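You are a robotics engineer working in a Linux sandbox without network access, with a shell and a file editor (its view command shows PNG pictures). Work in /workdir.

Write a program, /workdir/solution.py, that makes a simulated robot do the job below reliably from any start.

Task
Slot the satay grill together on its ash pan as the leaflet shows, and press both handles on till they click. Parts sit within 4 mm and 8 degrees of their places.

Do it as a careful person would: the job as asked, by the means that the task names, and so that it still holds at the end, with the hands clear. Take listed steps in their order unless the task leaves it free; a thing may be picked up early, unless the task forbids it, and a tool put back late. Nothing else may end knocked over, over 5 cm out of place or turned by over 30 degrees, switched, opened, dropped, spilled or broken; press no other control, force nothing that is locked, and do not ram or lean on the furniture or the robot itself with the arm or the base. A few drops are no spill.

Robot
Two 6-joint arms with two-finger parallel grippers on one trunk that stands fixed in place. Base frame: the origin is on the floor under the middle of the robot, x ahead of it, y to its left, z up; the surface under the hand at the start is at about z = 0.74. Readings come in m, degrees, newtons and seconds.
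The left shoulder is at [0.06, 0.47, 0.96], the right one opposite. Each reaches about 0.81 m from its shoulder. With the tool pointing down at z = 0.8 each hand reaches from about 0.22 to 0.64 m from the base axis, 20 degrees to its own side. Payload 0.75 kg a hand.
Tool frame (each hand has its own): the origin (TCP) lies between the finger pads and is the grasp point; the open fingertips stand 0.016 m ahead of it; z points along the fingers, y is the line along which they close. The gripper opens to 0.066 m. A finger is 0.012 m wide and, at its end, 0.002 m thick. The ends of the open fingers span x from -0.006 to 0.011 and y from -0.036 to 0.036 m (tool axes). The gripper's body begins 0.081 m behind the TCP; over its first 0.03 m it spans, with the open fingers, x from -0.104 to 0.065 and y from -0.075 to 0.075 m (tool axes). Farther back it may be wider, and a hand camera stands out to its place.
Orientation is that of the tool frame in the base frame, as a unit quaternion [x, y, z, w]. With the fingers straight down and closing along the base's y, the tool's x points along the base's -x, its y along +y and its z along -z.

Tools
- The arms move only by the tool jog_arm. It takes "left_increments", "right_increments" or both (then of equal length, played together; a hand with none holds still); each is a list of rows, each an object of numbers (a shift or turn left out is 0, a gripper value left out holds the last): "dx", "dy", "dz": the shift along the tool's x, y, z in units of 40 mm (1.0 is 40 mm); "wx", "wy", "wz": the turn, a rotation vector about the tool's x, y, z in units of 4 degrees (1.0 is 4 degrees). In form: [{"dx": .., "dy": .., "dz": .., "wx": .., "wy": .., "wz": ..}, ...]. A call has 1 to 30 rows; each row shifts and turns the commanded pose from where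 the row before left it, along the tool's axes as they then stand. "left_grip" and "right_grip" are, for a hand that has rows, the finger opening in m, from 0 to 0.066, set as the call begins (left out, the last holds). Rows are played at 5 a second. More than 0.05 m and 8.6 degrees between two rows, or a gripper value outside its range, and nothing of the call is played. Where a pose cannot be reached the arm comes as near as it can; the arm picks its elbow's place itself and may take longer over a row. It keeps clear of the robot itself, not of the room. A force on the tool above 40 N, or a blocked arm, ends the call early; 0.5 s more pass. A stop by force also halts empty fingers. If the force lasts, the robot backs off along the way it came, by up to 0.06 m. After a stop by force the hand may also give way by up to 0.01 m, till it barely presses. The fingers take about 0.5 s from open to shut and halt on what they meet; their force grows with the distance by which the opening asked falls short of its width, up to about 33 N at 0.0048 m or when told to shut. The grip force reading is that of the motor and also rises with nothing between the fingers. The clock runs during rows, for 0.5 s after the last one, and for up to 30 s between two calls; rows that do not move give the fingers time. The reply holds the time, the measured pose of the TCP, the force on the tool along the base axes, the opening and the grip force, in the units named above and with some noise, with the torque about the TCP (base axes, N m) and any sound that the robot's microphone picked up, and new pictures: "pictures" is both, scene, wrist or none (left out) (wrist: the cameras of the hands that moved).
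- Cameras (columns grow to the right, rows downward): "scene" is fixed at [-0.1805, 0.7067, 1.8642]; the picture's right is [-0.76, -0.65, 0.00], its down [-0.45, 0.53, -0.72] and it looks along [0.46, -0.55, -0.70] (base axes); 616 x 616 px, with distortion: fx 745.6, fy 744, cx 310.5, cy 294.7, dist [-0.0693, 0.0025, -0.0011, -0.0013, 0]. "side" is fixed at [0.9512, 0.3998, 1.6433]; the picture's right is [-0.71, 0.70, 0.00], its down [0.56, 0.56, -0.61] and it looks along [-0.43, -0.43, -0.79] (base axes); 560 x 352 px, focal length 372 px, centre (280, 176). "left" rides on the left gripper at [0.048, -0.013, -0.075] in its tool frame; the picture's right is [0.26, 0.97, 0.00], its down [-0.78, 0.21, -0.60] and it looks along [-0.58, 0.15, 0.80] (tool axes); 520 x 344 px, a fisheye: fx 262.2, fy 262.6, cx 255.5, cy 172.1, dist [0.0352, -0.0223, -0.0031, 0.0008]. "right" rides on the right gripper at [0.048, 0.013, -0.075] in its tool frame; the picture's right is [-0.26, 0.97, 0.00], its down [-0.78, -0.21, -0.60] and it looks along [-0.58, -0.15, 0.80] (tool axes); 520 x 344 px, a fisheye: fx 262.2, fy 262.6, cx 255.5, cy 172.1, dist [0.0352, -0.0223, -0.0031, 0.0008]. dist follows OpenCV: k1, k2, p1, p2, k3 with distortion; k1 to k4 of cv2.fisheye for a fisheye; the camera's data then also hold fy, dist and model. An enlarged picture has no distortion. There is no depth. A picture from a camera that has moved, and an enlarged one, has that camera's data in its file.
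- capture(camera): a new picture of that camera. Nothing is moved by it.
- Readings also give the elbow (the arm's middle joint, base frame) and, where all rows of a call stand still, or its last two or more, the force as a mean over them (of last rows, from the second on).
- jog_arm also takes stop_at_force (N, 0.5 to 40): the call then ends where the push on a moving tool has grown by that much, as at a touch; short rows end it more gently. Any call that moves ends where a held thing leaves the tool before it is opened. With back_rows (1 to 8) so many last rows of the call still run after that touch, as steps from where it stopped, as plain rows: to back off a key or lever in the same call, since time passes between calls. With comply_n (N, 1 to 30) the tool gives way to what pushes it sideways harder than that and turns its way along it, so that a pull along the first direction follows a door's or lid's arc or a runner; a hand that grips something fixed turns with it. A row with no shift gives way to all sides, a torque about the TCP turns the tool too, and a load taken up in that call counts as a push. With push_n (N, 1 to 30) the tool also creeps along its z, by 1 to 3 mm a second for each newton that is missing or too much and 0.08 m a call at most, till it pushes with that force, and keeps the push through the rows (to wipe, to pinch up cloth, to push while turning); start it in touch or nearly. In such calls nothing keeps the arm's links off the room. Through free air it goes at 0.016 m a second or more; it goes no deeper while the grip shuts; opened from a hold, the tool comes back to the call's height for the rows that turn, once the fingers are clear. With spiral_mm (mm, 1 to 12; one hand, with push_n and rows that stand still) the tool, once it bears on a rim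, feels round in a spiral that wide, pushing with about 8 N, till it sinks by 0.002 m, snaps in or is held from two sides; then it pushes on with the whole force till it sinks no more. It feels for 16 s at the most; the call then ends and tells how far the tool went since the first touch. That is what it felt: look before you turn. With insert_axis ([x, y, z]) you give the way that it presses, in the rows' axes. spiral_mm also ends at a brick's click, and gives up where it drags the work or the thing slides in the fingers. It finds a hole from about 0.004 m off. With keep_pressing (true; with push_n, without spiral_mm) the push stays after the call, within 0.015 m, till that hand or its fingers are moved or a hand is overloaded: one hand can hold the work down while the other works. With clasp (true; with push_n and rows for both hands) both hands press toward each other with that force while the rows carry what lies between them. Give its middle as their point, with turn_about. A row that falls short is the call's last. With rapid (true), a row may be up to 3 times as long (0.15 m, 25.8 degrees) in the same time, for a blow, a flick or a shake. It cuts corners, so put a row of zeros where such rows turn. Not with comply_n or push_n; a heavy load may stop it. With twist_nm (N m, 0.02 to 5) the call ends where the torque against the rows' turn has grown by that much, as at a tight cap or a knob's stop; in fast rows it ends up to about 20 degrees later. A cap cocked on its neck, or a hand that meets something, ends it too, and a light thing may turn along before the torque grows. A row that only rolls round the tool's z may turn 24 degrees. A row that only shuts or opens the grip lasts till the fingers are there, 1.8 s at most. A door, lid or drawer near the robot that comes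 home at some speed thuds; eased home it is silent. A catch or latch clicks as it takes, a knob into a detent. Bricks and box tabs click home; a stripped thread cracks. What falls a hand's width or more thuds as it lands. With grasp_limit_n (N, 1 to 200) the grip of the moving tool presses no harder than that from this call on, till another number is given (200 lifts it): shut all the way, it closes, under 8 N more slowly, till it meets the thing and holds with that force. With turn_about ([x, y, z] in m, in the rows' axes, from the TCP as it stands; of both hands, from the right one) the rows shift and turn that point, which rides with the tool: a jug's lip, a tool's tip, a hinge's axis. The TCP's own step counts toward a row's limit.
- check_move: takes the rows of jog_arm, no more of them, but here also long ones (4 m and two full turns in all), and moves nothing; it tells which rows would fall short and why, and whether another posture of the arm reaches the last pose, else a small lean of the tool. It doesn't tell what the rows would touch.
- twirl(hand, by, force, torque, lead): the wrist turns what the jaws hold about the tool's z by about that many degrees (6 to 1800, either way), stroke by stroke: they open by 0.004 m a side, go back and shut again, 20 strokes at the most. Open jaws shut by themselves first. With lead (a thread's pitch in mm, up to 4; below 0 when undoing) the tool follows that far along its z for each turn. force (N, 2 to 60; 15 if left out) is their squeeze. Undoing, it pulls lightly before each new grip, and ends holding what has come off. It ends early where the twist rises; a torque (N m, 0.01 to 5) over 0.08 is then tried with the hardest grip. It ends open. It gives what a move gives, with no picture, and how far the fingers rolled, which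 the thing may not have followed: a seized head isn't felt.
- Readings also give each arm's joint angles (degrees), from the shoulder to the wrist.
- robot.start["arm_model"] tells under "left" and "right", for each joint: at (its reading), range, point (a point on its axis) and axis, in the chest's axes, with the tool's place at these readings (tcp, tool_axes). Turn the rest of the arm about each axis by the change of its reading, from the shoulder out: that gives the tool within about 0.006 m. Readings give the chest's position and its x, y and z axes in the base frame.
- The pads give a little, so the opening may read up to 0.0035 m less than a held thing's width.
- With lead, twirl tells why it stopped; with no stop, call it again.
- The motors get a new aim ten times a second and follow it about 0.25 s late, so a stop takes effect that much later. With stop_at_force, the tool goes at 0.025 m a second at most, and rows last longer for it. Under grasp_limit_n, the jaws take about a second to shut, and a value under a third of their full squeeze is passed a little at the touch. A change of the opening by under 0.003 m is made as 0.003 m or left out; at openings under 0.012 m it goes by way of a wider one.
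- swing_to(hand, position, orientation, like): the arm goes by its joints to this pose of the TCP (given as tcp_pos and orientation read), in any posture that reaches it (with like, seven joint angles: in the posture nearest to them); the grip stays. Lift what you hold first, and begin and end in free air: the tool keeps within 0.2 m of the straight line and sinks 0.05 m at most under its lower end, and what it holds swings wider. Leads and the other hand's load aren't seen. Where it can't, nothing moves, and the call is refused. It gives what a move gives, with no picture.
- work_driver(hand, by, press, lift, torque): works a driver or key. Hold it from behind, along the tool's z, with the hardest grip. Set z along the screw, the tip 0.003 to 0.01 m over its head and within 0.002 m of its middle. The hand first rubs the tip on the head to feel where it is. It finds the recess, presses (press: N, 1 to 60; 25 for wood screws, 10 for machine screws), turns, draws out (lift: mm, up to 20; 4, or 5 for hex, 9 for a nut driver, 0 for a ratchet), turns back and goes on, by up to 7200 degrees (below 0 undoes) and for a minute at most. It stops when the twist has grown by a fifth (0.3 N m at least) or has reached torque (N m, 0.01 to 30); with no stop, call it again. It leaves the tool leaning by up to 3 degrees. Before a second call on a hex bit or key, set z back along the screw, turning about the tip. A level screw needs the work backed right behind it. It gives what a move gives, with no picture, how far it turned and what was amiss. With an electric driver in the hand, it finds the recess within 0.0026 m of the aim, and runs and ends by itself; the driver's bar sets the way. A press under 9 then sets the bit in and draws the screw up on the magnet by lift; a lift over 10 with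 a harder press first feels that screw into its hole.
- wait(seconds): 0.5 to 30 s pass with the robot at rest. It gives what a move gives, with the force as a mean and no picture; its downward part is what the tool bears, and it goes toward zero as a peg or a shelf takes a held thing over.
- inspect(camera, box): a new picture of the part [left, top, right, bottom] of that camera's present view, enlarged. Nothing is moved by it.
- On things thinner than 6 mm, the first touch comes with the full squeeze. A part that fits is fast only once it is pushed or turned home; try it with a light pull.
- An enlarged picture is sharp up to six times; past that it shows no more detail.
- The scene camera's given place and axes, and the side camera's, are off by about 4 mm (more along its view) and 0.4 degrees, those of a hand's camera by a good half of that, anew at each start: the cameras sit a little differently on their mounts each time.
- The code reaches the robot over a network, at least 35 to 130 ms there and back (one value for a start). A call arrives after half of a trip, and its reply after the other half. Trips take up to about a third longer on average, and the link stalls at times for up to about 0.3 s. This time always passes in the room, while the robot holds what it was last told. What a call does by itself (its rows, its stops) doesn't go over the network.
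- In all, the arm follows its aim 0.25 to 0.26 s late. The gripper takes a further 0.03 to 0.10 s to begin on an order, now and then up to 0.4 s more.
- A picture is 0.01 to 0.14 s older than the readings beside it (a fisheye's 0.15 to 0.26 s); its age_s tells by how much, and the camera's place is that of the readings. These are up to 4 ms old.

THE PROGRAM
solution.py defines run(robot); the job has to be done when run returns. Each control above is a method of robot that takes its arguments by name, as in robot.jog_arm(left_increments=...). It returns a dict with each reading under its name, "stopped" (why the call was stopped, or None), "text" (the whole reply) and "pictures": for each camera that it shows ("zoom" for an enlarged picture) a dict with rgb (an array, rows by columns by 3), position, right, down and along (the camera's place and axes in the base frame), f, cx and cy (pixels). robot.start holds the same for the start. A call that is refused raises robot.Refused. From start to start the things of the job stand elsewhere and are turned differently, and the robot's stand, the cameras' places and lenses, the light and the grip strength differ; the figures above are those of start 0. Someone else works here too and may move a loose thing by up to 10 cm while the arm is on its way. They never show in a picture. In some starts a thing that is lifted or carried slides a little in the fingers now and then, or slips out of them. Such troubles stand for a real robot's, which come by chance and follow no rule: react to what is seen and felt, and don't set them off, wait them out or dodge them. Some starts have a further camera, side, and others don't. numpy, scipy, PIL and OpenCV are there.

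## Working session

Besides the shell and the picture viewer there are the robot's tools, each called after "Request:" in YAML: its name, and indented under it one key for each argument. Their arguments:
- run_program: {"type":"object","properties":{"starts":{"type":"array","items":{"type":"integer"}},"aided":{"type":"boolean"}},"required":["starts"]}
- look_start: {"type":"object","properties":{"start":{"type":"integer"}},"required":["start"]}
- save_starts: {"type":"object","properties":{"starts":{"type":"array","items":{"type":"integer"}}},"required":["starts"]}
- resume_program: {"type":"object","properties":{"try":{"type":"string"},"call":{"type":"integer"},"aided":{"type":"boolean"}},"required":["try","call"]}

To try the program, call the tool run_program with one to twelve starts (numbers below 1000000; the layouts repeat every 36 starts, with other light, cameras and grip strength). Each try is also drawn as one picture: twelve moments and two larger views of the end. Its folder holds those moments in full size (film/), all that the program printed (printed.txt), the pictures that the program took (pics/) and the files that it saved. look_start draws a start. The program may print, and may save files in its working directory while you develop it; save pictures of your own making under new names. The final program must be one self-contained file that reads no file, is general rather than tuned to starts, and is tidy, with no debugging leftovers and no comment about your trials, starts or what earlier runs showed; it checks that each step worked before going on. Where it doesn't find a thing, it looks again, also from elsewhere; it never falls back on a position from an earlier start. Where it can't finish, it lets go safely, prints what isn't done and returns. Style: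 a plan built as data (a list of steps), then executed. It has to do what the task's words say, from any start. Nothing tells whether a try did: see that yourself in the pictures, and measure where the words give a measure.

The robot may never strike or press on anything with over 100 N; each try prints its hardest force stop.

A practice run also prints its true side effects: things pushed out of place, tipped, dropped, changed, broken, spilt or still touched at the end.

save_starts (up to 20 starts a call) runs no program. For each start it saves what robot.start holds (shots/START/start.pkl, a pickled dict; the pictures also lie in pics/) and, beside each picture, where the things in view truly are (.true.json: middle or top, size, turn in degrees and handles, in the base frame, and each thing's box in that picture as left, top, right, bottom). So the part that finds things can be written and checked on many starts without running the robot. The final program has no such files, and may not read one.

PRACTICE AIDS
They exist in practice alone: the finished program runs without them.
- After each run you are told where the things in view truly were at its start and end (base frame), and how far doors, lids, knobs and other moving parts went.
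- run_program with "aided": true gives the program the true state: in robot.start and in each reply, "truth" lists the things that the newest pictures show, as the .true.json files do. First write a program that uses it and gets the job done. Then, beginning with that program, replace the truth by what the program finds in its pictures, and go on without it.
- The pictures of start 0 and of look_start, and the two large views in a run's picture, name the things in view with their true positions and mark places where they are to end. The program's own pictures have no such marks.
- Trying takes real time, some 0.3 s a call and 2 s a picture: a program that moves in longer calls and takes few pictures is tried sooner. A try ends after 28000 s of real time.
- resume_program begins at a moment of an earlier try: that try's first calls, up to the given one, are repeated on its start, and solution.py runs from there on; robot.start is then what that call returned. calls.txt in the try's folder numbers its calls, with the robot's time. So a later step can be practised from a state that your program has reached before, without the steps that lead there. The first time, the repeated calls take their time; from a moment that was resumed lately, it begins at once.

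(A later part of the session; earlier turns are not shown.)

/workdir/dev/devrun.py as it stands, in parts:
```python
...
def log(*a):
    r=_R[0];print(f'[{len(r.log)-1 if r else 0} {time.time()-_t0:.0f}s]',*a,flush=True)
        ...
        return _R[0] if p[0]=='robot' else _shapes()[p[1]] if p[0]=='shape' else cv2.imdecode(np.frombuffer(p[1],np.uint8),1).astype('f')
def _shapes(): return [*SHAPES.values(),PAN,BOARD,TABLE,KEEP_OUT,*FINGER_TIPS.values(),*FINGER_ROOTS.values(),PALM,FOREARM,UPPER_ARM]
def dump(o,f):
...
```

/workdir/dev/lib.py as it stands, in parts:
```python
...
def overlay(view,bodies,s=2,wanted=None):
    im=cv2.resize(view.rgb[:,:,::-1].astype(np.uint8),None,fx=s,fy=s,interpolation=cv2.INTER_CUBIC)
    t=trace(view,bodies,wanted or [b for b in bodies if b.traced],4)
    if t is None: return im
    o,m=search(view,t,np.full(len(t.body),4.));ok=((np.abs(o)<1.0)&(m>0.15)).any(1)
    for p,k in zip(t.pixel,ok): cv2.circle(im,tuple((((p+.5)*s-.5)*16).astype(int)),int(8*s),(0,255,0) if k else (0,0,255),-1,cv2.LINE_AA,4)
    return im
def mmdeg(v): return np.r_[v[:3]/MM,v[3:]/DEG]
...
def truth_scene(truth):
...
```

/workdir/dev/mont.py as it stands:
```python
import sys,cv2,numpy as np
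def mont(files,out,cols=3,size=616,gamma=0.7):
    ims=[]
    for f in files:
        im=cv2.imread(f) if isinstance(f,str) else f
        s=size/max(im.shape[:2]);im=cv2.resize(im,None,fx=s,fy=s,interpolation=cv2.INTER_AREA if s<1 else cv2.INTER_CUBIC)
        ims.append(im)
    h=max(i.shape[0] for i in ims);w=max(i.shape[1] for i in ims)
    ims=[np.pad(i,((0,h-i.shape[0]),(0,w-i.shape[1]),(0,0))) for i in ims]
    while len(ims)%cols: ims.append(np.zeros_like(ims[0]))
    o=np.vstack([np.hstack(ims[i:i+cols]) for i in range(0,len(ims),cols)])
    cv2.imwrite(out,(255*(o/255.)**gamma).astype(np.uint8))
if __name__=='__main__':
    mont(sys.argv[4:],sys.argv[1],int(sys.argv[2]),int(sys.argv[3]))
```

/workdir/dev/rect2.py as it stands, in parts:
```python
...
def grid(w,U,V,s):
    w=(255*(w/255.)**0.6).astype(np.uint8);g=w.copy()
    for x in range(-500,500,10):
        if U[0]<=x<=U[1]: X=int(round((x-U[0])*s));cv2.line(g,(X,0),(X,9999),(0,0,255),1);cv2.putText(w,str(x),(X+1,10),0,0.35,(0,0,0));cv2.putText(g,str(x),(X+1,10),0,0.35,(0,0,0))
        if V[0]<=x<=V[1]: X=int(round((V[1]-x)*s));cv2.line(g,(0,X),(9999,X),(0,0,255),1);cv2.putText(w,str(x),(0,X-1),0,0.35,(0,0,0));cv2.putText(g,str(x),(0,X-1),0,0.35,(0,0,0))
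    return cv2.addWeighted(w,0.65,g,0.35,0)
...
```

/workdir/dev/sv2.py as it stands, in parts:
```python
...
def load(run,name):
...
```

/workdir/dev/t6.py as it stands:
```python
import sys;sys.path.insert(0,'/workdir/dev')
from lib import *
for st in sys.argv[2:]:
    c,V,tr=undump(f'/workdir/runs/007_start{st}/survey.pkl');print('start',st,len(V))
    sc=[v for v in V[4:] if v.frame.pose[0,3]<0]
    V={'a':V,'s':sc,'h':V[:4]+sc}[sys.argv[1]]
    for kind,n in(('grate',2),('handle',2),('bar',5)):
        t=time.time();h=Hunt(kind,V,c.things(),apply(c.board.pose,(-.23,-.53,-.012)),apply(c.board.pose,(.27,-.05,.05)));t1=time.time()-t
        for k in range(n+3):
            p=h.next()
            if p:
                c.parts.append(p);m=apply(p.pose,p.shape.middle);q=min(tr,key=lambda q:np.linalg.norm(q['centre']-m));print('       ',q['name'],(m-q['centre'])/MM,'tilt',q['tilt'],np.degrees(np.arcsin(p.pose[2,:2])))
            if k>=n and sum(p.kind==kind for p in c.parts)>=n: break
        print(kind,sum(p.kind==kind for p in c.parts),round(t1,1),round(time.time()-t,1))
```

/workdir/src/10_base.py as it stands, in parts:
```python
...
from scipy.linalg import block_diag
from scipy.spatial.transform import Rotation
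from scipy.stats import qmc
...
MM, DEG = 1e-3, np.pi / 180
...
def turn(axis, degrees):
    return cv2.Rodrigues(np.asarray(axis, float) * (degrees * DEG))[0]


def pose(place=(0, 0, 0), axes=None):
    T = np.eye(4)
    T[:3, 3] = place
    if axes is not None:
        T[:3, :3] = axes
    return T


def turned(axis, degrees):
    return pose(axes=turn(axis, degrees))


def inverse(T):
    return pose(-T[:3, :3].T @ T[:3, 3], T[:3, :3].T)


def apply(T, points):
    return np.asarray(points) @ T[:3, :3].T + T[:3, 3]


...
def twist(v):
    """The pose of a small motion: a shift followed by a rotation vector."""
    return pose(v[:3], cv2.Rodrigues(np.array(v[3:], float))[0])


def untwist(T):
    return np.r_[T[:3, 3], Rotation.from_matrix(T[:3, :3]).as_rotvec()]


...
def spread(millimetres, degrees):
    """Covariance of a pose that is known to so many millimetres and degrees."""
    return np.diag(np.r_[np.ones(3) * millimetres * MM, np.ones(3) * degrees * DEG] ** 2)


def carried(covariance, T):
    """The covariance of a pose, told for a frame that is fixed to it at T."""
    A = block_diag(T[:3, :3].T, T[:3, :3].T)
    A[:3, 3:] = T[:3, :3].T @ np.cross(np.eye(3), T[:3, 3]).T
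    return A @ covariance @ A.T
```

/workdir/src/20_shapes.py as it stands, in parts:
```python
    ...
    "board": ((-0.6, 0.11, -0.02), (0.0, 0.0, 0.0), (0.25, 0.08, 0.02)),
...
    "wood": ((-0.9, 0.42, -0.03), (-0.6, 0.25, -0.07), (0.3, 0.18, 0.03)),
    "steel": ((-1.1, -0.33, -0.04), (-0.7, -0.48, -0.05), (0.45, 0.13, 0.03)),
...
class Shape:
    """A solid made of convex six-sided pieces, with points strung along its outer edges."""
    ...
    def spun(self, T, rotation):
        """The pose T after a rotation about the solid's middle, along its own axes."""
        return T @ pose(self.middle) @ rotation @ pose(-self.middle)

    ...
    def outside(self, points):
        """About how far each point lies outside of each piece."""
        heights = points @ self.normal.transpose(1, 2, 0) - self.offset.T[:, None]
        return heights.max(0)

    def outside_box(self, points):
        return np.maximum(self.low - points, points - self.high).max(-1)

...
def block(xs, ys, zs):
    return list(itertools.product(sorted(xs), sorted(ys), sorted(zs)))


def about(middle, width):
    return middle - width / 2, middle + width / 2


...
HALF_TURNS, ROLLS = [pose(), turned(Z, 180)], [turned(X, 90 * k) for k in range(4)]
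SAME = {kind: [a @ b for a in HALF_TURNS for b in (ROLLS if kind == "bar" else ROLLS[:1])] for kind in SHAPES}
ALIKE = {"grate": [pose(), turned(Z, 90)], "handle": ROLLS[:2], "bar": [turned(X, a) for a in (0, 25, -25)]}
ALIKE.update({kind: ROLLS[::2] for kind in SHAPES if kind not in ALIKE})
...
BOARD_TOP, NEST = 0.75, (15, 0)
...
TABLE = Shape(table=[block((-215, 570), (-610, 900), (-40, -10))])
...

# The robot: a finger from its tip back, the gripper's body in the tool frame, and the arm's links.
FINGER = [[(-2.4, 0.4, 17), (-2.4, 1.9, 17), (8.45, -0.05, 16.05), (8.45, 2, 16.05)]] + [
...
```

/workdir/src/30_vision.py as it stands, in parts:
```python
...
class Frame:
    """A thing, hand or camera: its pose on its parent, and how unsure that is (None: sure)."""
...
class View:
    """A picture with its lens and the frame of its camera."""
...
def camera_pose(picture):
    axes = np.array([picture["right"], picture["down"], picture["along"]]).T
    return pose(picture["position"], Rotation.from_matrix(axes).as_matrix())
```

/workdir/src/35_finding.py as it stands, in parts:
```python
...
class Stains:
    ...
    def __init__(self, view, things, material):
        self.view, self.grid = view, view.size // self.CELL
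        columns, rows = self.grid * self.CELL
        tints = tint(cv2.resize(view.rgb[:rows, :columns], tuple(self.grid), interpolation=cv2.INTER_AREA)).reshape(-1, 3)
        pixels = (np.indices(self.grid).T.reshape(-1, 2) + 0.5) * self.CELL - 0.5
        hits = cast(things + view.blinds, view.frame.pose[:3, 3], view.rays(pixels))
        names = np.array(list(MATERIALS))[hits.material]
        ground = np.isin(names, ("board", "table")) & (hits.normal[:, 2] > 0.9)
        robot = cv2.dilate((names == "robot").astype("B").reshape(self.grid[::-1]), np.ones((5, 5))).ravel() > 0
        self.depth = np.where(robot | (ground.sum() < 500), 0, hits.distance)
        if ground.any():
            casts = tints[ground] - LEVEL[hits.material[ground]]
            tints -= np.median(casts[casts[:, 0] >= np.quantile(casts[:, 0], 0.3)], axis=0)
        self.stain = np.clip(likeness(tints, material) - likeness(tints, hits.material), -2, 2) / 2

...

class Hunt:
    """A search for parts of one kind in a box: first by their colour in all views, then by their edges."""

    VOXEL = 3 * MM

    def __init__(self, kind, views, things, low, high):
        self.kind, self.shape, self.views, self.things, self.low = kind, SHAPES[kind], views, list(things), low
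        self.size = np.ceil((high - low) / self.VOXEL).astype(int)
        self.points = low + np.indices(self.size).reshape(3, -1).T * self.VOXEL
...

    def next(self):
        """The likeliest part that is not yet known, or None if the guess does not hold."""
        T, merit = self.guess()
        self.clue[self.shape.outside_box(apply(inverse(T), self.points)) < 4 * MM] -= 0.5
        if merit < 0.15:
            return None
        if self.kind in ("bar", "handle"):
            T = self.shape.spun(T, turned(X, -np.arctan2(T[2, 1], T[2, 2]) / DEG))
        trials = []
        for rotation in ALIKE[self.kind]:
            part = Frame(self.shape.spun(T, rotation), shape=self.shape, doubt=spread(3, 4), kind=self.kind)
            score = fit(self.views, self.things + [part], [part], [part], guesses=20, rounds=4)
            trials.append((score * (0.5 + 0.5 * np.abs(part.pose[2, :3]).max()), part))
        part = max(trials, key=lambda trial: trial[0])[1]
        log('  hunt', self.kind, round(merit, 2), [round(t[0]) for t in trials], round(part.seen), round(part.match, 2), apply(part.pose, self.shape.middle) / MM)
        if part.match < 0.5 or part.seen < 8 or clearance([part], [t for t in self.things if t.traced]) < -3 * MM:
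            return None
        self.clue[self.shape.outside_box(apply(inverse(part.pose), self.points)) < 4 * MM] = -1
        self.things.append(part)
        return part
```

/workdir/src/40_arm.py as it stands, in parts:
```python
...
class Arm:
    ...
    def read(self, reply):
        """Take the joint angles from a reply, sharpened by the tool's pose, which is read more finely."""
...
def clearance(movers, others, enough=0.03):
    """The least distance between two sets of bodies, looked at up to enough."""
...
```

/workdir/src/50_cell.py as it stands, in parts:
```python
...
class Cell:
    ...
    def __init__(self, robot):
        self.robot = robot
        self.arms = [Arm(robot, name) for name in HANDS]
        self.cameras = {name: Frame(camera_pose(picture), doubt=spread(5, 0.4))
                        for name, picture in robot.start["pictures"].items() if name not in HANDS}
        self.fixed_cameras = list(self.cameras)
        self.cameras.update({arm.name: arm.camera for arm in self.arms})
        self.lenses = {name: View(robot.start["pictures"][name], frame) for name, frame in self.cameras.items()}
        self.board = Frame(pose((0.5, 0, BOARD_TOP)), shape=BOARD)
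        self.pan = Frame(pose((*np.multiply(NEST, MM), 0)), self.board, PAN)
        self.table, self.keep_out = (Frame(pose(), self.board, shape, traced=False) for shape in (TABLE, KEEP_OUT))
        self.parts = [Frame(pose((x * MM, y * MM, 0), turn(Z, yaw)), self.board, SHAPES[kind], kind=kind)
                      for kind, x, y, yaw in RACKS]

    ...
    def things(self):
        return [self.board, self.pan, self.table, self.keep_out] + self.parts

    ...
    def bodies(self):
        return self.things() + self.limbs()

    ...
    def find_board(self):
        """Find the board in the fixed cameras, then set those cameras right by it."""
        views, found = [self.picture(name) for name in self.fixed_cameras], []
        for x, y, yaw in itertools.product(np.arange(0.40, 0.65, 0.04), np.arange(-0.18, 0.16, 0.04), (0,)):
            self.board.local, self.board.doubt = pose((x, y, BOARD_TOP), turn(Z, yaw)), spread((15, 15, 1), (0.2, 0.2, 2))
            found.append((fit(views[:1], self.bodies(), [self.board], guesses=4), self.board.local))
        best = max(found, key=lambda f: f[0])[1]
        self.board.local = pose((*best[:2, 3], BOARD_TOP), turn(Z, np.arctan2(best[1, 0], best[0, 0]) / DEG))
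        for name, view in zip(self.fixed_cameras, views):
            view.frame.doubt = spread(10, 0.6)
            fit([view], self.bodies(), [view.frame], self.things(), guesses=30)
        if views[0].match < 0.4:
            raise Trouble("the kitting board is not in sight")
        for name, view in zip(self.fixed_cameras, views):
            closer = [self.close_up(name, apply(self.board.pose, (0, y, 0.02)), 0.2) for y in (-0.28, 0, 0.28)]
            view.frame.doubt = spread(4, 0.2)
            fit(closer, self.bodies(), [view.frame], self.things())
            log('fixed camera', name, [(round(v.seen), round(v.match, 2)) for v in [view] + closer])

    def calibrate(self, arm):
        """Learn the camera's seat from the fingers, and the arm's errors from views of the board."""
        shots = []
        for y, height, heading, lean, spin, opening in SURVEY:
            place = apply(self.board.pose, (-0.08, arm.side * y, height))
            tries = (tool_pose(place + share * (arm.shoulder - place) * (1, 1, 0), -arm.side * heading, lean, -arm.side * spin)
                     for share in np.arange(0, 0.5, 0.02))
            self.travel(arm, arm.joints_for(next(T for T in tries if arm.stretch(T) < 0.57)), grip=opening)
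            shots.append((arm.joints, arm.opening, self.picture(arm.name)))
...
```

View /workdir/v/a.jpg

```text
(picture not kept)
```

```bash
cd /workdir
python3 - <<'E'
s=open('/workdir/src/20_shapes.py').read()
a=s.index('# Room that is left');b=s.index('# The robot: a finger')
s=s[:a]+'''# Room that is left to the things at the table's left end, and the leaflet from the middle of its foot.
KEEP_OUT = Shape(unknown=[block((50, 400), (470, 900), (-10, 100))])
LEAFLET = Shape(paper=[block((0, 3), about(0, 420), (0, 300)) @ turn(Y, 25).T])

'''+s[b:]
s=s.replace('''    "wood":''','''    "paper": ((0.3, -0.4, -0.04), (0.4, -0.4, -0.04), (0.3, 0.12, 0.03)),
    "wood":''')
open('/workdir/src/20_shapes.py','w').write(s)
E
cat > dev/t7.py <<'E'
import sys;sys.path.insert(0,'/workdir/dev')
from lib import *
ims=[]
for st in range(18):
    S=pickle.load(open(f'/workdir/shots/{st}/start.pkl','rb'));V=[View(p,Frame(camera_pose(p))) for n,p in S['pictures'].items() if n in('scene','side')]
    f=[f for f in glob.glob(f'/workdir/shots/{st}/**/*scene*.true.json',recursive=True)][0];tr=json.load(open(f));tr=tr if isinstance(tr,list) else tr.get('things')
    B=truth_scene(tr);B[1].shape=TABLE;lf=Frame(pose(),B[0],LEAFLET);F=[]
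    for x,y in itertools.product((.2,.25),np.arange(-.12,.13,.04)):
        lf.local=pose((x,y,-.01));lf.doubt=spread((20,20,4),(.3,3,5));F.append((fit(V,B+[lf],[lf]),lf.local,lf.match,lf.seen))
    s,lf.local,m,n=max(F,key=lambda f:f[0]);print(st,len(V),round(s),round(m,2),round(n),mmdeg(untwist(lf.local)),V[0].frame.pose[:3,3]);ims.append(overlay(V[0],B+[lf],1,[lf]))
mont([ims[k] for k in(0,3,8,14)],'/workdir/v/a.jpg',4,450,0.8)
E
python3 dev/t7.py
```

```text
0 2 82 0.92 45 [233.08  19.15  -7.39  -0.12   5.06   4.15] [-0.18  0.71  1.86]
1 2 61 0.83 36 [186.91 102.09 -16.32   0.03   6.72   0.26] [-0.46  1.03  1.85]
2 2 68 0.76 45 [214.28  20.     1.73  -0.59   4.62   7.68] [-0.35  0.85  2.14]
3 2 74 0.88 41 [208.44  40.31  -3.77  -0.22   5.    -1.49] [0.38 0.74 1.4 ]
4 2 73 0.95 41 [212.42 132.45  -2.03  -0.35   5.04   0.36] [0.3  0.7  1.45]
5 2 96 0.98 48 [229.05  -9.     1.14  -0.22   5.5   -3.67] [0.19 0.63 1.49]
6 2 51 0.72 37 [235.6   40.84 -17.94   0.35   5.31  -6.65] [0.28 1.03 1.7 ]
7 2 76 0.87 43 [205.27  11.02  -1.43  -0.36   4.93   3.59] [-0.31  0.98  2.06]
8 2 65 0.73 48 [194.05 -56.23  -1.12  -0.11   4.92  -1.01] [ 0.8  -0.44  1.68]
9 2 84 0.92 44 [206.31  26.64  -1.33  -0.14   4.75   1.3 ] [0.67 0.53 1.68]
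10 2 70 0.77 43 [241.82 -11.85  -7.12   0.33   4.92  -2.24] [-0.05  1.    2.17]
11 2 58 0.81 43 [226.78  22.46 -18.16  -0.24   3.86  -8.89] [0.39 0.52 1.67]
12 2 67 0.73 47 [211.6  100.25  -1.95   0.24   3.82   0.04] [-0.03  0.69  1.85]
13 2 56 0.74 45 [196.99 108.26   9.51  -0.     4.24  -0.74] [0.07 0.61 1.95]
14 2 72 0.97 39 [239.61  60.2  -14.67   0.02   4.98 -13.75] [0.17 0.87 1.78]
15 2 81 0.91 42 [223.83   2.88  -0.57  -0.26   4.95   4.78] [-0.73  1.24  2.26]
16 2 57 0.73 44 [229.54 -90.15 -27.94  -0.01   8.12  -4.87] [-0.32  0.72  2.32]
17 2 66 0.65 51 [204.53 -99.91 -11.41  -0.53   2.44  -3.93] [-0.18  0.69  2.3 ]
```

```bash
cd /workdir; sed -i 's/@ turn(Y, 25).T/@ turn(Y, 30).T/' src/20_shapes.py; sed -i 's/PALM,FOREARM,UPPER_ARM\]/PALM,FOREARM,UPPER_ARM,LEAFLET]/' dev/devrun.py; python3 - <<'E'
s=open('/workdir/src/50_cell.py').read()
s=s.replace("self.table, self.keep_out = (Frame(pose(), self.board, shape, traced=False) for shape in (TABLE, KEEP_OUT))","""self.table, self.keep_out = (Frame(pose(), self.board, shape, traced=False) for shape in (TABLE, KEEP_OUT))
        self.leaflet = Frame(pose((0.19, 0, TABLE.high[2])), self.board, LEAFLET, traced=False)""")
s=s.replace("[self.board, self.pan, self.table, self.keep_out]","[self.board, self.pan, self.table, self.keep_out, self.leaflet]")
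s=s.replace('''    def calibrate(self, arm):''','''    def find_leaflet(self, views):
        """Find where the leaflet stands behind the board, so as to keep clear of it."""
        others, found = [body for body in self.bodies() if body is not self.leaflet], []
        for x, y in itertools.product((0.2, 0.25), np.arange(-0.16, 0.17, 0.04)):
            trial = Frame(pose((x, y, TABLE.high[2])), self.board, LEAFLET, spread((20, 20, 2), (0.2, 0.5, 6)))
            found.append((fit(views, others + [trial], [trial]), trial.local))
        self.leaflet.local = max(found, key=lambda f: f[0])[1]
        log('leaflet', mmdeg(untwist(self.leaflet.local)))

    def calibrate(self, arm):''')
s=s.replace('''for v in [view] + closer])
''','''for v in [view] + closer])
        self.find_leaflet(views)
''')
open('/workdir/src/50_cell.py','w').write(s)
s=open('/workdir/dev/t6.py').read()
s=s.replace("    sc=[v for v in V[4:] if v.frame.pose[0,3]<0]","    c.leaflet=Frame(pose(),c.board,LEAFLET,traced=False);c.find_leaflet([c.lenses[n] for n in c.fixed_cameras]);sc=[v for v in V[4:] if gap(v.frame.pose,c.cameras['scene'].pose)[0]<.01]")
s=s.replace("print('       ',q['name'],(m-q['centre'])/MM","m=m-c.board.pose[:3,3]+[*[t for t in tr if 'board' in t['name']][0]['centre'][:2],.75];q=min(tr,key=lambda q:np.linalg.norm(q['centre']-m));print('       ',q['name'],(m-q['centre'])/MM")
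open('/workdir/dev/t6.py','w').write(s)
E
python3 dev/t6.py h 13 17 3
```

```text
start 13 12
[0 1s] leaflet [197.93  89.56  -5.41   0.08  -0.1   -0.61]
[0 4s]   hunt grate 0.83 [202, 83] 119 0.81 [ 635.99 -255.93  772.49]Traceback (most recent call last):
  File "/workdir/dev/t6.py", line 12, in <module>
    c.parts.append(p);m=apply(p.pose,p.shape.middle);q=min(tr,key=lambda q:np.linalg.norm(q['centre']-m));m=m-c.board.pose[:3,3]+[*[t for t in tr if 'board' in t['name']][0]['centre'][:2],.75];q=min(tr,key=lambda q:np.linalg.norm(q['centre']-m));print('       ',q['name'],(m-q['centre'])/MM,'tilt',q['tilt'],np.degrees(np.arcsin(p.pose[2,:2])))
                                                                                                                                   ~~~~~~~~~~~~~~~~~~~~~~~~~~~~~~~~~~~~~~~^^^
IndexError: list index out of range
```

```bash
cd /workdir; sed -i "s/print('start',st,len(V))/print('start',st,len(V));tr=tr+[t for t in pickle.load(open(f'\/workdir\/runs\/007_start{st}\/log.pkl','rb'))[0][2]['truth'] if 'board' in t['name']]/" dev/t6.py; python3 dev/t6.py h 13 17 3 | paste -sd' ' | sed 's/\[0 [0-9]*s\]/\n/g; s/  */ /g'
```

```text
start 13 12 
 leaflet [197.93 89.56 -5.41 0.08 -0.1 -0.61] 
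 hunt grate 0.83 [202, 83] 119 0.81 [ 635.99 -255.93 772.49] charcoal grate [ 1.68 0.53 -0.51] tilt 0 [0.14 0.05] 
 hunt grate 0.82 [183, 100] 110 0.85 [ 619.32 -417.24 771.09] charcoal grate [ 3.01 -0.78 -1.91] tilt 0 [-0.12 -0.08] grate 2 2.3 3.5 
 hunt handle 0.83 [99, 108] 70 0.82 [ 424.74 -406.65 760.63] wooden handle [ 2.43 -2.2 -1.37] tilt 0 [-0.08 86.41] 
 hunt handle 0.79 [70, 69] 45 0.76 [ 496.45 -475.68 749.22] wooden handle [ 3.15 -1.22 -1.78] tilt 90 [-0.25 -4.34] 
 hunt handle 0.56 [61, 57] 47 0.69 [ 488.67 -454.79 771.86] handle 2 2.3 3.5 
 hunt bar 0.73 [116, 129, 110] 77 0.94 [ 453.56 -264.11 752.29] 
 hunt bar 0.68 [14, 12, 6] 32 0.33 [ 296.6 -408.55 739.73] 
 hunt bar 0.72 [96, 104, 70] 65 0.81 [ 419.95 -352.2 752.74] 
 hunt bar 0.64 [13, 11, 10] 33 0.21 [ 293.74 -420.44 755.68] 
 hunt bar 0.61 [64, 52, 84] 52 0.87 [ 369.22 -141.08 753.07] grill bar [ 0.91 -0.63 -0.93] tilt 0 [ -0.17 -12.23] 
 hunt bar 0.51 [21, 21, 23] 47 0.31 [ 295.1 -277.06 749.19] 
 hunt bar 0.48 [5, 10, 11] 37 0.19 [ 291.48 -428.82 773.71] 
 hunt bar 0.45 [8, 6, 12] 16 0.36 [ 295.21 -492.55 744.2 ] bar 1 2.3 6.1 start 17 12 
 leaflet [196.5 -97.42 -6.67 -0. 0.27 -3.87] 
 hunt grate 0.87 [282, 119] 150 0.92 [ 604.44 -374.43 772.69] charcoal grate [ 1.67 0.27 -0.31] tilt 0 [0.03 0.06] 
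 hunt grate 0.84 [244, 105] 122 0.94 [ 603.74 -244.18 773.07] charcoal grate [0.97 0.51 0.07] tilt 0 [ 0.04 -0.01] grate 2 2.1 3.2 
 hunt handle 0.8 [69, 112] 62 0.91 [ 322.53 -380.39 750.74] wooden handle [ 1.77 -0.69 -0.26] tilt 90 [ 0.3 89.69] 
 hunt handle 0.79 [92, 84] 57 0.88 [ 372.63 -472.91 758.23] wooden handle [ 1.86 -1.21 -0.77] tilt 16 [ -9.43 -12.63] 
 hunt handle 0.24 [27, 23] 48 0.46 [ 316.99 -367.83 770.86] handle 2 1.9 3.0 
 hunt bar 0.78 [126, 91, 92] 60 0.89 [ 449.74 -198.09 753.26] grill bar [ 0.97 -0.4 -0.74] tilt 0 [-0.42 -3.79] 
 hunt bar 0.78 [141, 176, 138] 98 0.89 [ 449.96 -349.59 753.82] grill bar [ 1.19 0.1 -0.18] tilt 0 [-0.04 19.15] 
 hunt bar 0.76 [139, 95, 127] 63 0.97 [ 448.95 -273.87 753.16] grill bar [ 0.18 -0.17 -0.84] tilt 0 [-1.05 0.74] 
 hunt bar 0.68 [11, 6, 14] 28 0.24 [ 289.13 -426.47 738.01] 
 hunt bar 0.5 [10, 9, 15] 25 0.42 [ 720.63 -225.87 796.24] 
 hunt bar 0.49 [9, 2, 9] 26 0.21 [ 287.21 -498.36 747.83] 
 hunt bar 0.4 [147, 86, 89] 72 0.97 [ 449.48 -274.13 753.11] grill bar [ 0.71 -0.43 -0.89] tilt 0 [ 0.23 -3.24] 
 hunt bar 0.41 [67, 85, 42] 45 0.92 [ 584.38 -464.98 748.28] grill bar [ 3.62 -2.29 -4.72] tilt 26 [-7.35 24.41] bar 5 2.2 6.4 start 3 12 
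 leaflet [209.05 44.27 -4.96 0.05 -0.21 -1.58] 
 hunt grate 0.75 [147, 94] 85 0.84 [ 684.95 -400.18 772.33] charcoal grate [ 0.85 -0.55 -0.67] tilt 0 [-0.02 -0.14] 
 hunt grate 0.72 [98, 70] 52 0.89 [ 612.36 -242.61 773.62] charcoal grate [0.26 0.01 0.62] tilt 0 [ 0.53 -0.15] grate 2 2.0 3.1 
 hunt handle 0.68 [45, 31] 28 0.86 [ 455.51 -473.05 759.2 ] wooden handle [-0.59 -1.43 0.2 ] tilt 13 [10.43 5.48] 
 hunt handle 0.65 [55, 49] 28 0.95 [ 557.82 -426.63 761.79] wooden handle [-0.28 -1.01 -0.21] tilt 0 [-0.51 -0.24] 
 hunt handle 0.34 [12, 13] 20 0.39 [ 460.13 -471.49 787.76] handle 2 1.9 2.9 
 hunt bar 0.76 [53, 71, 71] 42 0.8 [ 491.86 -349.7 753.15] grill bar [-0.24 -2.08 -0.85] tilt 0 [-0.05 20.26] 
 hunt bar 0.74 [46, 55, 40] 42 0.84 [ 444.54 -307.08 754.19] grill bar [-0.55 0.55 0.19] tilt 0 [ 0.35 32. ] 
 hunt bar 0.7 [74, 39, 37] 42 0.85 [ 473.87 -283.18 752.16] grill bar [-0.23 -0.56 -1.84] tilt 0 [ 0.99 -0.75] 
 hunt bar 0.64 [45, 57, 43] 37 0.85 [ 452.45 -193.13 752.82] grill bar [-1.64 -0.51 -1.18] tilt 0 [-0.53 22.64] 
 hunt bar 0.59 [85, 56, 73] 48 0.9 [ 717.32 -203.77 753.15] grill bar [ 0.22 -0.15 -0.85] tilt 0 [-0.54 -1.97] 
 hunt bar 0.53 [29, 23, 20] 23 0.68 [ 485.48 -303.58 775.5 ] grill bar [ 11.38 -20.96 21.5 ] tilt 0 [ 0.96 -1.08] bar 6 2.2 5.4
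```

```bash
cd /workdir; python3 - <<'E'
s=open('/workdir/src/35_finding.py').read()
s=s.replace('''        robot = cv2.dilate((names == "robot").astype("B").reshape(self.grid[::-1]), np.ones((5, 5))).ravel() > 0
        self.depth = np.where(robot | (ground.sum() < 500), 0, hits.distance)''','''        mute = np.isin(names, ("robot", "paper", "unknown")).astype("B").reshape(self.grid[::-1])
        self.depth = np.where(cv2.dilate(mute, np.ones((5, 5))).ravel() | (ground.sum() < 500), 0, hits.distance)''')
s=s.replace('''class Hunt:''','''def level_doubt(T, sideways, yaw, height=0.4, tilt=0.6):
    """Doubt about a thing at T that may have slid and turned on what it rests on."""
    return carried(spread((sideways, sideways, height), (tilt, tilt, yaw)), pose(axes=T[:3, :3]))


def settle(part, things):
    """Let a part come to rest on the things under it, if that moves it only a little. Tells whether so."""
    shape, T = part.shape, part.pose
    for _ in range(3):
        points, middle = apply(T, shape.point[::2]), apply(T, shape.middle)
        floor = np.full(len(points), BOARD_TOP + TABLE.high[2])
        for thing in things:
            if thing is not part and thing.traced:
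                heights = np.arange(-12, 9)[:, None] * MM + np.round(points[:, 2], 3)
                probes = apply(inverse(thing.pose), points * (1, 1, 0) + (heights - 0.5 * MM)[..., None] * Z)
                inside = thing.shape.outside_box(probes) < 0
                inside[inside] = thing.shape.outside(probes[inside]).min(1, initial=1) < 0
                floor = np.maximum(floor, (heights * inside).max(0))
        lifts = np.c_[np.ones(len(points)), np.cross(points - middle, Z)[:, :2]]
        rise, *tip = linprog([1, 0, 0], -lifts, points[:, 2] - floor, bounds=[(-1, 1)] + [(-0.3, 0.3)] * 2).x
        T = pose(middle) @ twist([0, 0, rise, *tip, 0]) @ pose(-middle) @ T
    near = np.linalg.norm(apply(T, shape.box) - apply(part.pose, shape.box), axis=1).mean() < 5.5 * MM
    if near:
        part.local = part.local @ inverse(part.pose) @ T
    return near


class Hunt:''')
a=s.index('        trials = []');b=s.index('        self.things.append(part)')
s=s[:a]+'''        trials = [self.trial(self.shape.spun(T, rotation)) for rotation in ALIKE[self.kind]]
        score, part = max(trials, key=lambda trial: trial[0])
        log('  hunt', self.kind, round(merit, 2), [round(t[0]) for t in trials], round(part.seen), round(part.match, 2), apply(part.pose, self.shape.middle) / MM)
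        if score < 10 or part.match < 0.5:
            return None
        self.clue[self.shape.outside_box(apply(inverse(part.pose), self.points)) < 4 * MM] = -1
'''+s[b:]
s=s.replace('''    def next(self):''','''    def trial(self, T):
        """Fit a part from this pose. It scores the less, the less it could lie like that."""
        part = Frame(T, shape=self.shape, doubt=spread(3, 4), kind=self.kind)
        score = 0.6 * fit(self.views, self.things + [part], [part], [part], guesses=20, rounds=4)
        if settle(part, self.things):
            part.doubt = level_doubt(part.pose, 2, 2)
            score = fit(self.views, self.things + [part], [part], [part])
        body = apply(part.pose, self.filling + self.shape.middle)
        buried = max(np.mean(t.shape.outside(apply(inverse(t.pose), body)).min(1) < -MM) for t in self.things)
        return score * (buried < 0.15 and clearance([part], self.things) < 4 * MM), part

    def next(self):''')
open('/workdir/src/35_finding.py','w').write(s)
s=open('/workdir/src/10_base.py').read()
s=s.replace("from scipy.spatial","from scipy.optimize import linprog\nfrom scipy.spatial")
open('/workdir/src/10_base.py','w').write(s)
s=open('/workdir/src/20_shapes.py').read()
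s=s.replace('"bar": [turned(X, a) for a in (0, 25, -25)]','"bar": ROLLS[:1]')
open('/workdir/src/20_shapes.py','w').write(s)
E
python3 dev/t6.py h 13 17 3 5 7 10 | paste -sd' ' | sed 's/\[0 [0-9]*s\]/\n/g; s/  */ /g' | sed 's/charcoal grate//;s/wooden handle//;s/grill bar//;s/\[ *[0-9.]\{5,\} [-0-9. ]* 7[0-9.]* *\]//' 
```

```text
start 13 12 
 leaflet [197.93 89.56 -5.41 0.08 -0.1 -0.61] 
 hunt grate 0.83 [204, 75] 118 0.83   [ 1.56 0.64 -0.26] tilt 0 [0.13 0.05] 
 hunt grate 0.82 [190, 58] 129 0.8   [ 2.83 -0.5 -1.49] tilt 0 [0.13 0.13] grate 2 3.3 5.0 
 hunt handle 0.83 [134, 95] 70 0.86   [ 2.15 -0. -0.35] tilt 0 [0. 0.07] 
 hunt handle 0.8 [74, 81] 53 0.84   [ 3.33 -1.53 -2.07] tilt 90 [ 0.04 89.61] 
 hunt handle 0.57 [37, 34] 47 0.67   [-4.15 17.86 18.92] tilt 90 [8.81 4.98] handle 3 2.3 4.0 
 hunt bar 0.79 [169] 83 0.94   [ 1.55 -0.68 -1.39] tilt 0 [0.03 0.78] 
 hunt bar 0.74 [0] 63 0.96  
 hunt bar 0.64 [71] 37 0.94   [ 1.01 -1.23 -1.26] tilt 0 [0.3 0.26] 
 hunt bar 0.53 [75] 50 0.82   [ 1.14 -2.44 -1.32] tilt 180 [-0.34 -0.08] 
 hunt bar 0.46 [71] 39 0.92   [ 2.21 -2.41 -1.52] tilt 16 [ 3.82 -18.83] 
 hunt bar 0.44 [0] 36 0.45  
 hunt bar 0.37 [0] 28 0.65  
 hunt bar 0.33 [0] 41 0.49  bar 4 2.4 6.4 start 17 12 
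 leaflet [196.5 -97.42 -6.67 -0. 0.27 -3.87] 
 hunt grate 0.86 [287, 62] 154 0.93   [ 1.6 0.37 -0.14] tilt 0 [0.06 0.09] 
 hunt grate 0.84 [245, 66] 123 0.94   [0.95 0.55 0.12] tilt 0 [-0.01 0.02] grate 2 2.1 3.6 
 hunt handle 0.79 [103, 86] 57 0.88   [ 1.86 -1.13 -0.67] tilt 16 [ -9.34 -13. ] 
 hunt handle 0.75 [79, 115] 62 0.91   [ 1.75 -0.63 -0.19] tilt 90 [ 0.13 89.87] 
 hunt handle 0.64 [0, 0] 42 0.42  handle 2 2.6 4.1 
 hunt bar 0.77 [172] 81 0.96   [ 0.35 -0.21 -0.55] tilt 0 [ 0.72 -0.85] 
 hunt bar 0.77 [176] 91 0.87   [ 1.54 -0.71 -1.28] tilt 0 [0.02 0.88] 
 hunt bar 0.77 [124] 57 0.94   [ 0.83 -0.26 -0.52] tilt 0 [-0.23 -0.72] 
 hunt bar 0.45 [99] 61 0.84   [ 0.89 -0.28 0.31] tilt 17 [ 6.11 -16.26] 
 hunt bar 0.39 [0] 36 0.79  
 hunt bar 0.42 [0] 64 0.99  
 hunt bar 0.39 [0] 43 0.62  
 hunt bar 0.21 [0] 46 0.56  bar 4 2.2 5.4 start 3 12 
 leaflet [209.05 44.27 -4.96 0.05 -0.21 -1.58] 
 hunt grate 0.74 [143, 96] 88 0.83   [ 0.8 -0.48 -0.54] tilt 0 [0.04 0.21] 
 hunt grate 0.71 [111, 73] 59 0.9   [ 0.29 -0.08 0.43] tilt 0 [ 0.16 -0.27] grate 2 2.1 3.6 
 hunt handle 0.68 [51, 38] 28 0.89   [-0.8 -1.42 -0.15] tilt 13 [-11.06 -5.89] 
 hunt handle 0.65 [54, 50] 26 0.94   [-0.17 -0.96 -0.15] tilt 0 [-0.1 -0.08] 
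 hunt handle 0.32 [7, 9] 24 0.33  handle 2 2.2 3.9 
 hunt bar 0.76 [56] 36 0.77   [-0.35 -0.85 -1.27] tilt 0 [-0.21 -0.11] 
 hunt bar 0.75 [40] 31 0.71   [-0.7 -0.99 -1.12] tilt 0 [-0.28 0.14] 
 hunt bar 0.71 [65] 41 0.83   [-0.2 -0.57 -0.99] tilt 0 [ 0.44 -0.26] 
 hunt bar 0.65 [50] 30 0.82   [-0.2 0. -1.04] tilt 0 [-0.53 0.15] 
 hunt bar 0.6 [85] 50 0.9   [ 0.14 -0.26 -0.66] tilt 0 [-0.51 -0.24] 
 hunt bar 0.52 [0] 23 0.69  bar 5 2.3 4.9 start 5 12 
 leaflet [228.63 -0.46 -4.78 -0.07 0.08 -3.83] 
 hunt grate 0.89 [240, 109] 154 0.76   [ 2.3 -0.83 0.34] tilt 0 [ 0.06 -0.26] 
 hunt grate 0.74 [91, 34] 45 0.91   [1.22 0.47 0.59] tilt 0 [ 0.12 -0.17] grate 2 2.2 3.9 
 hunt handle 0.85 [151, 117] 80 0.87   [ 2.29 -2.86 -0.92] tilt 0 [ 0.22 -0.1 ] 
 hunt handle 0.85 [123, 161] 81 0.94   [ 3.18 -3.13 -0.66] tilt 90 [-0.13 89.55] 
 hunt handle 0.7 [0, 0] 43 0.6  handle 2 2.1 3.7 
 hunt bar 0.75 [45] 53 0.53   [ 1.43 -3.71 -0.47] tilt 0 [0.83 0.11] 
 hunt bar 0.7 [31] 14 0.97   [ 1.28 -0.61 -0.37] tilt 0 [ 0.07 -0.03] 
 hunt bar 0.68 [53] 24 1.0   [ 1.28 -0.23 -0.15] tilt 0 [-0.12 -0.31] 
 hunt bar 0.64 [47] 32 0.75   [ 0.84 -0.63 -0.72] tilt 0 [ 0.9 -0.2] 
 hunt bar 0.63 [0] 69 0.36  
 hunt bar 0.59 [17] 21 0.74   [-0.49 -3.53 8.63] tilt 0 [-6.38 -6.34] bar 5 2.4 5.0 start 7 12 
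 leaflet [208.92 -3.47 -5.59 0.02 -0. 3.53] 
 hunt grate 0.86 [233, 86] 121 0.89   [1.44 0.85 0.27] tilt 0 [-0.05 0.06] 
 hunt grate 0.82 [238, 69] 126 0.89   [ 3.94 0.97 -1.38] tilt 7 [-0.04 6.76] 
 hunt grate 0.21 [56, 34] 107 0.41  grate 2 2.1 4.4 
 hunt handle 0.86 [143, 102] 71 0.97   [ 3. -0.87 -0.39] tilt 0 [0.13 0.26] 
 hunt handle 0.8 [152, 119] 83 0.88   [ 3.39 0.07 -0.57] tilt 19 [-18.48 -0.56] 
 hunt handle 0.34 [15, 17] 47 0.39  handle 2 2.2 3.7 
 hunt bar 0.76 [206] 102 0.91   [ 2.2 -0.49 -0.7 ] tilt 0 [-0.14 -0.68] 
 hunt bar 0.73 [178] 84 0.95   [ 1.9 -0.32 -0.44] tilt 0 [0.04 0.51] 
 hunt bar 0.71 [180] 81 0.99   [ 1.36 -0.28 -0.37] tilt 0 [0. 0.62] 
 hunt bar 0.69 [190] 91 0.94   [ 2.61 -0.65 -0.85] tilt 0 [0.08 0.54] 
 hunt bar 0.59 [117] 57 0.92   [ 1.4 -1. -0.49] tilt 0 [ 0.06 -0.48] 
 hunt bar 0.59 [0] 65 0.89  bar 5 2.2 5.1 start 10 12 
 leaflet [230. -23.32 -5.12 -0.06 -0.09 -2.78] 
 hunt grate 0.84 [252, 89] 129 0.93   [1.14 0.77 0.39] tilt 0 [0.02 0.14] 
 hunt grate 0.8 [61, 189] 107 0.88   [ 2.7 0.83 -0.96] tilt 7 [0.03 6.77] grate 2 2.3 4.1 
 hunt handle 0.87 [200, 178] 100 0.91   [ 2.09 -0.11 -0.45] tilt 0 [-0.11 0.12] 
 hunt handle 0.87 [174, 123] 90 0.92   [ 1.9 -0.49 -0.23] tilt 0 [-0.06 0.03] 
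 hunt handle 0.27 [84, 90] 95 0.72   [-5.31 21.04 21.4 ] tilt 0 [-2.07 84.66] handle 3 2.3 4.1 
 hunt bar 0.75 [130] 57 1.0   [ 0.99 -0.33 -0.51] tilt 0 [0.14 0.6 ] 
 hunt bar 0.76 [172] 76 0.98   [ 1.27 -0.02 -0.27] tilt 0 [-0.27 -0.62] 
 hunt bar 0.63 [105] 54 0.89   [ 2.34 -0.57 -0.33] tilt 0 [ 0.03 -0.11] 
 hunt bar 0.62 [63] 44 0.75   [ 2.05 0.17 -0.79] tilt 0 [-0.33 0.32] 
 hunt bar 0.51 [0] 66 0.4  
 hunt bar 0.56 [82] 62 0.65   [ 1.31 -1.38 -0.61] tilt 0 [ 0.25 -0.02] bar 5 2.3 5.2
```

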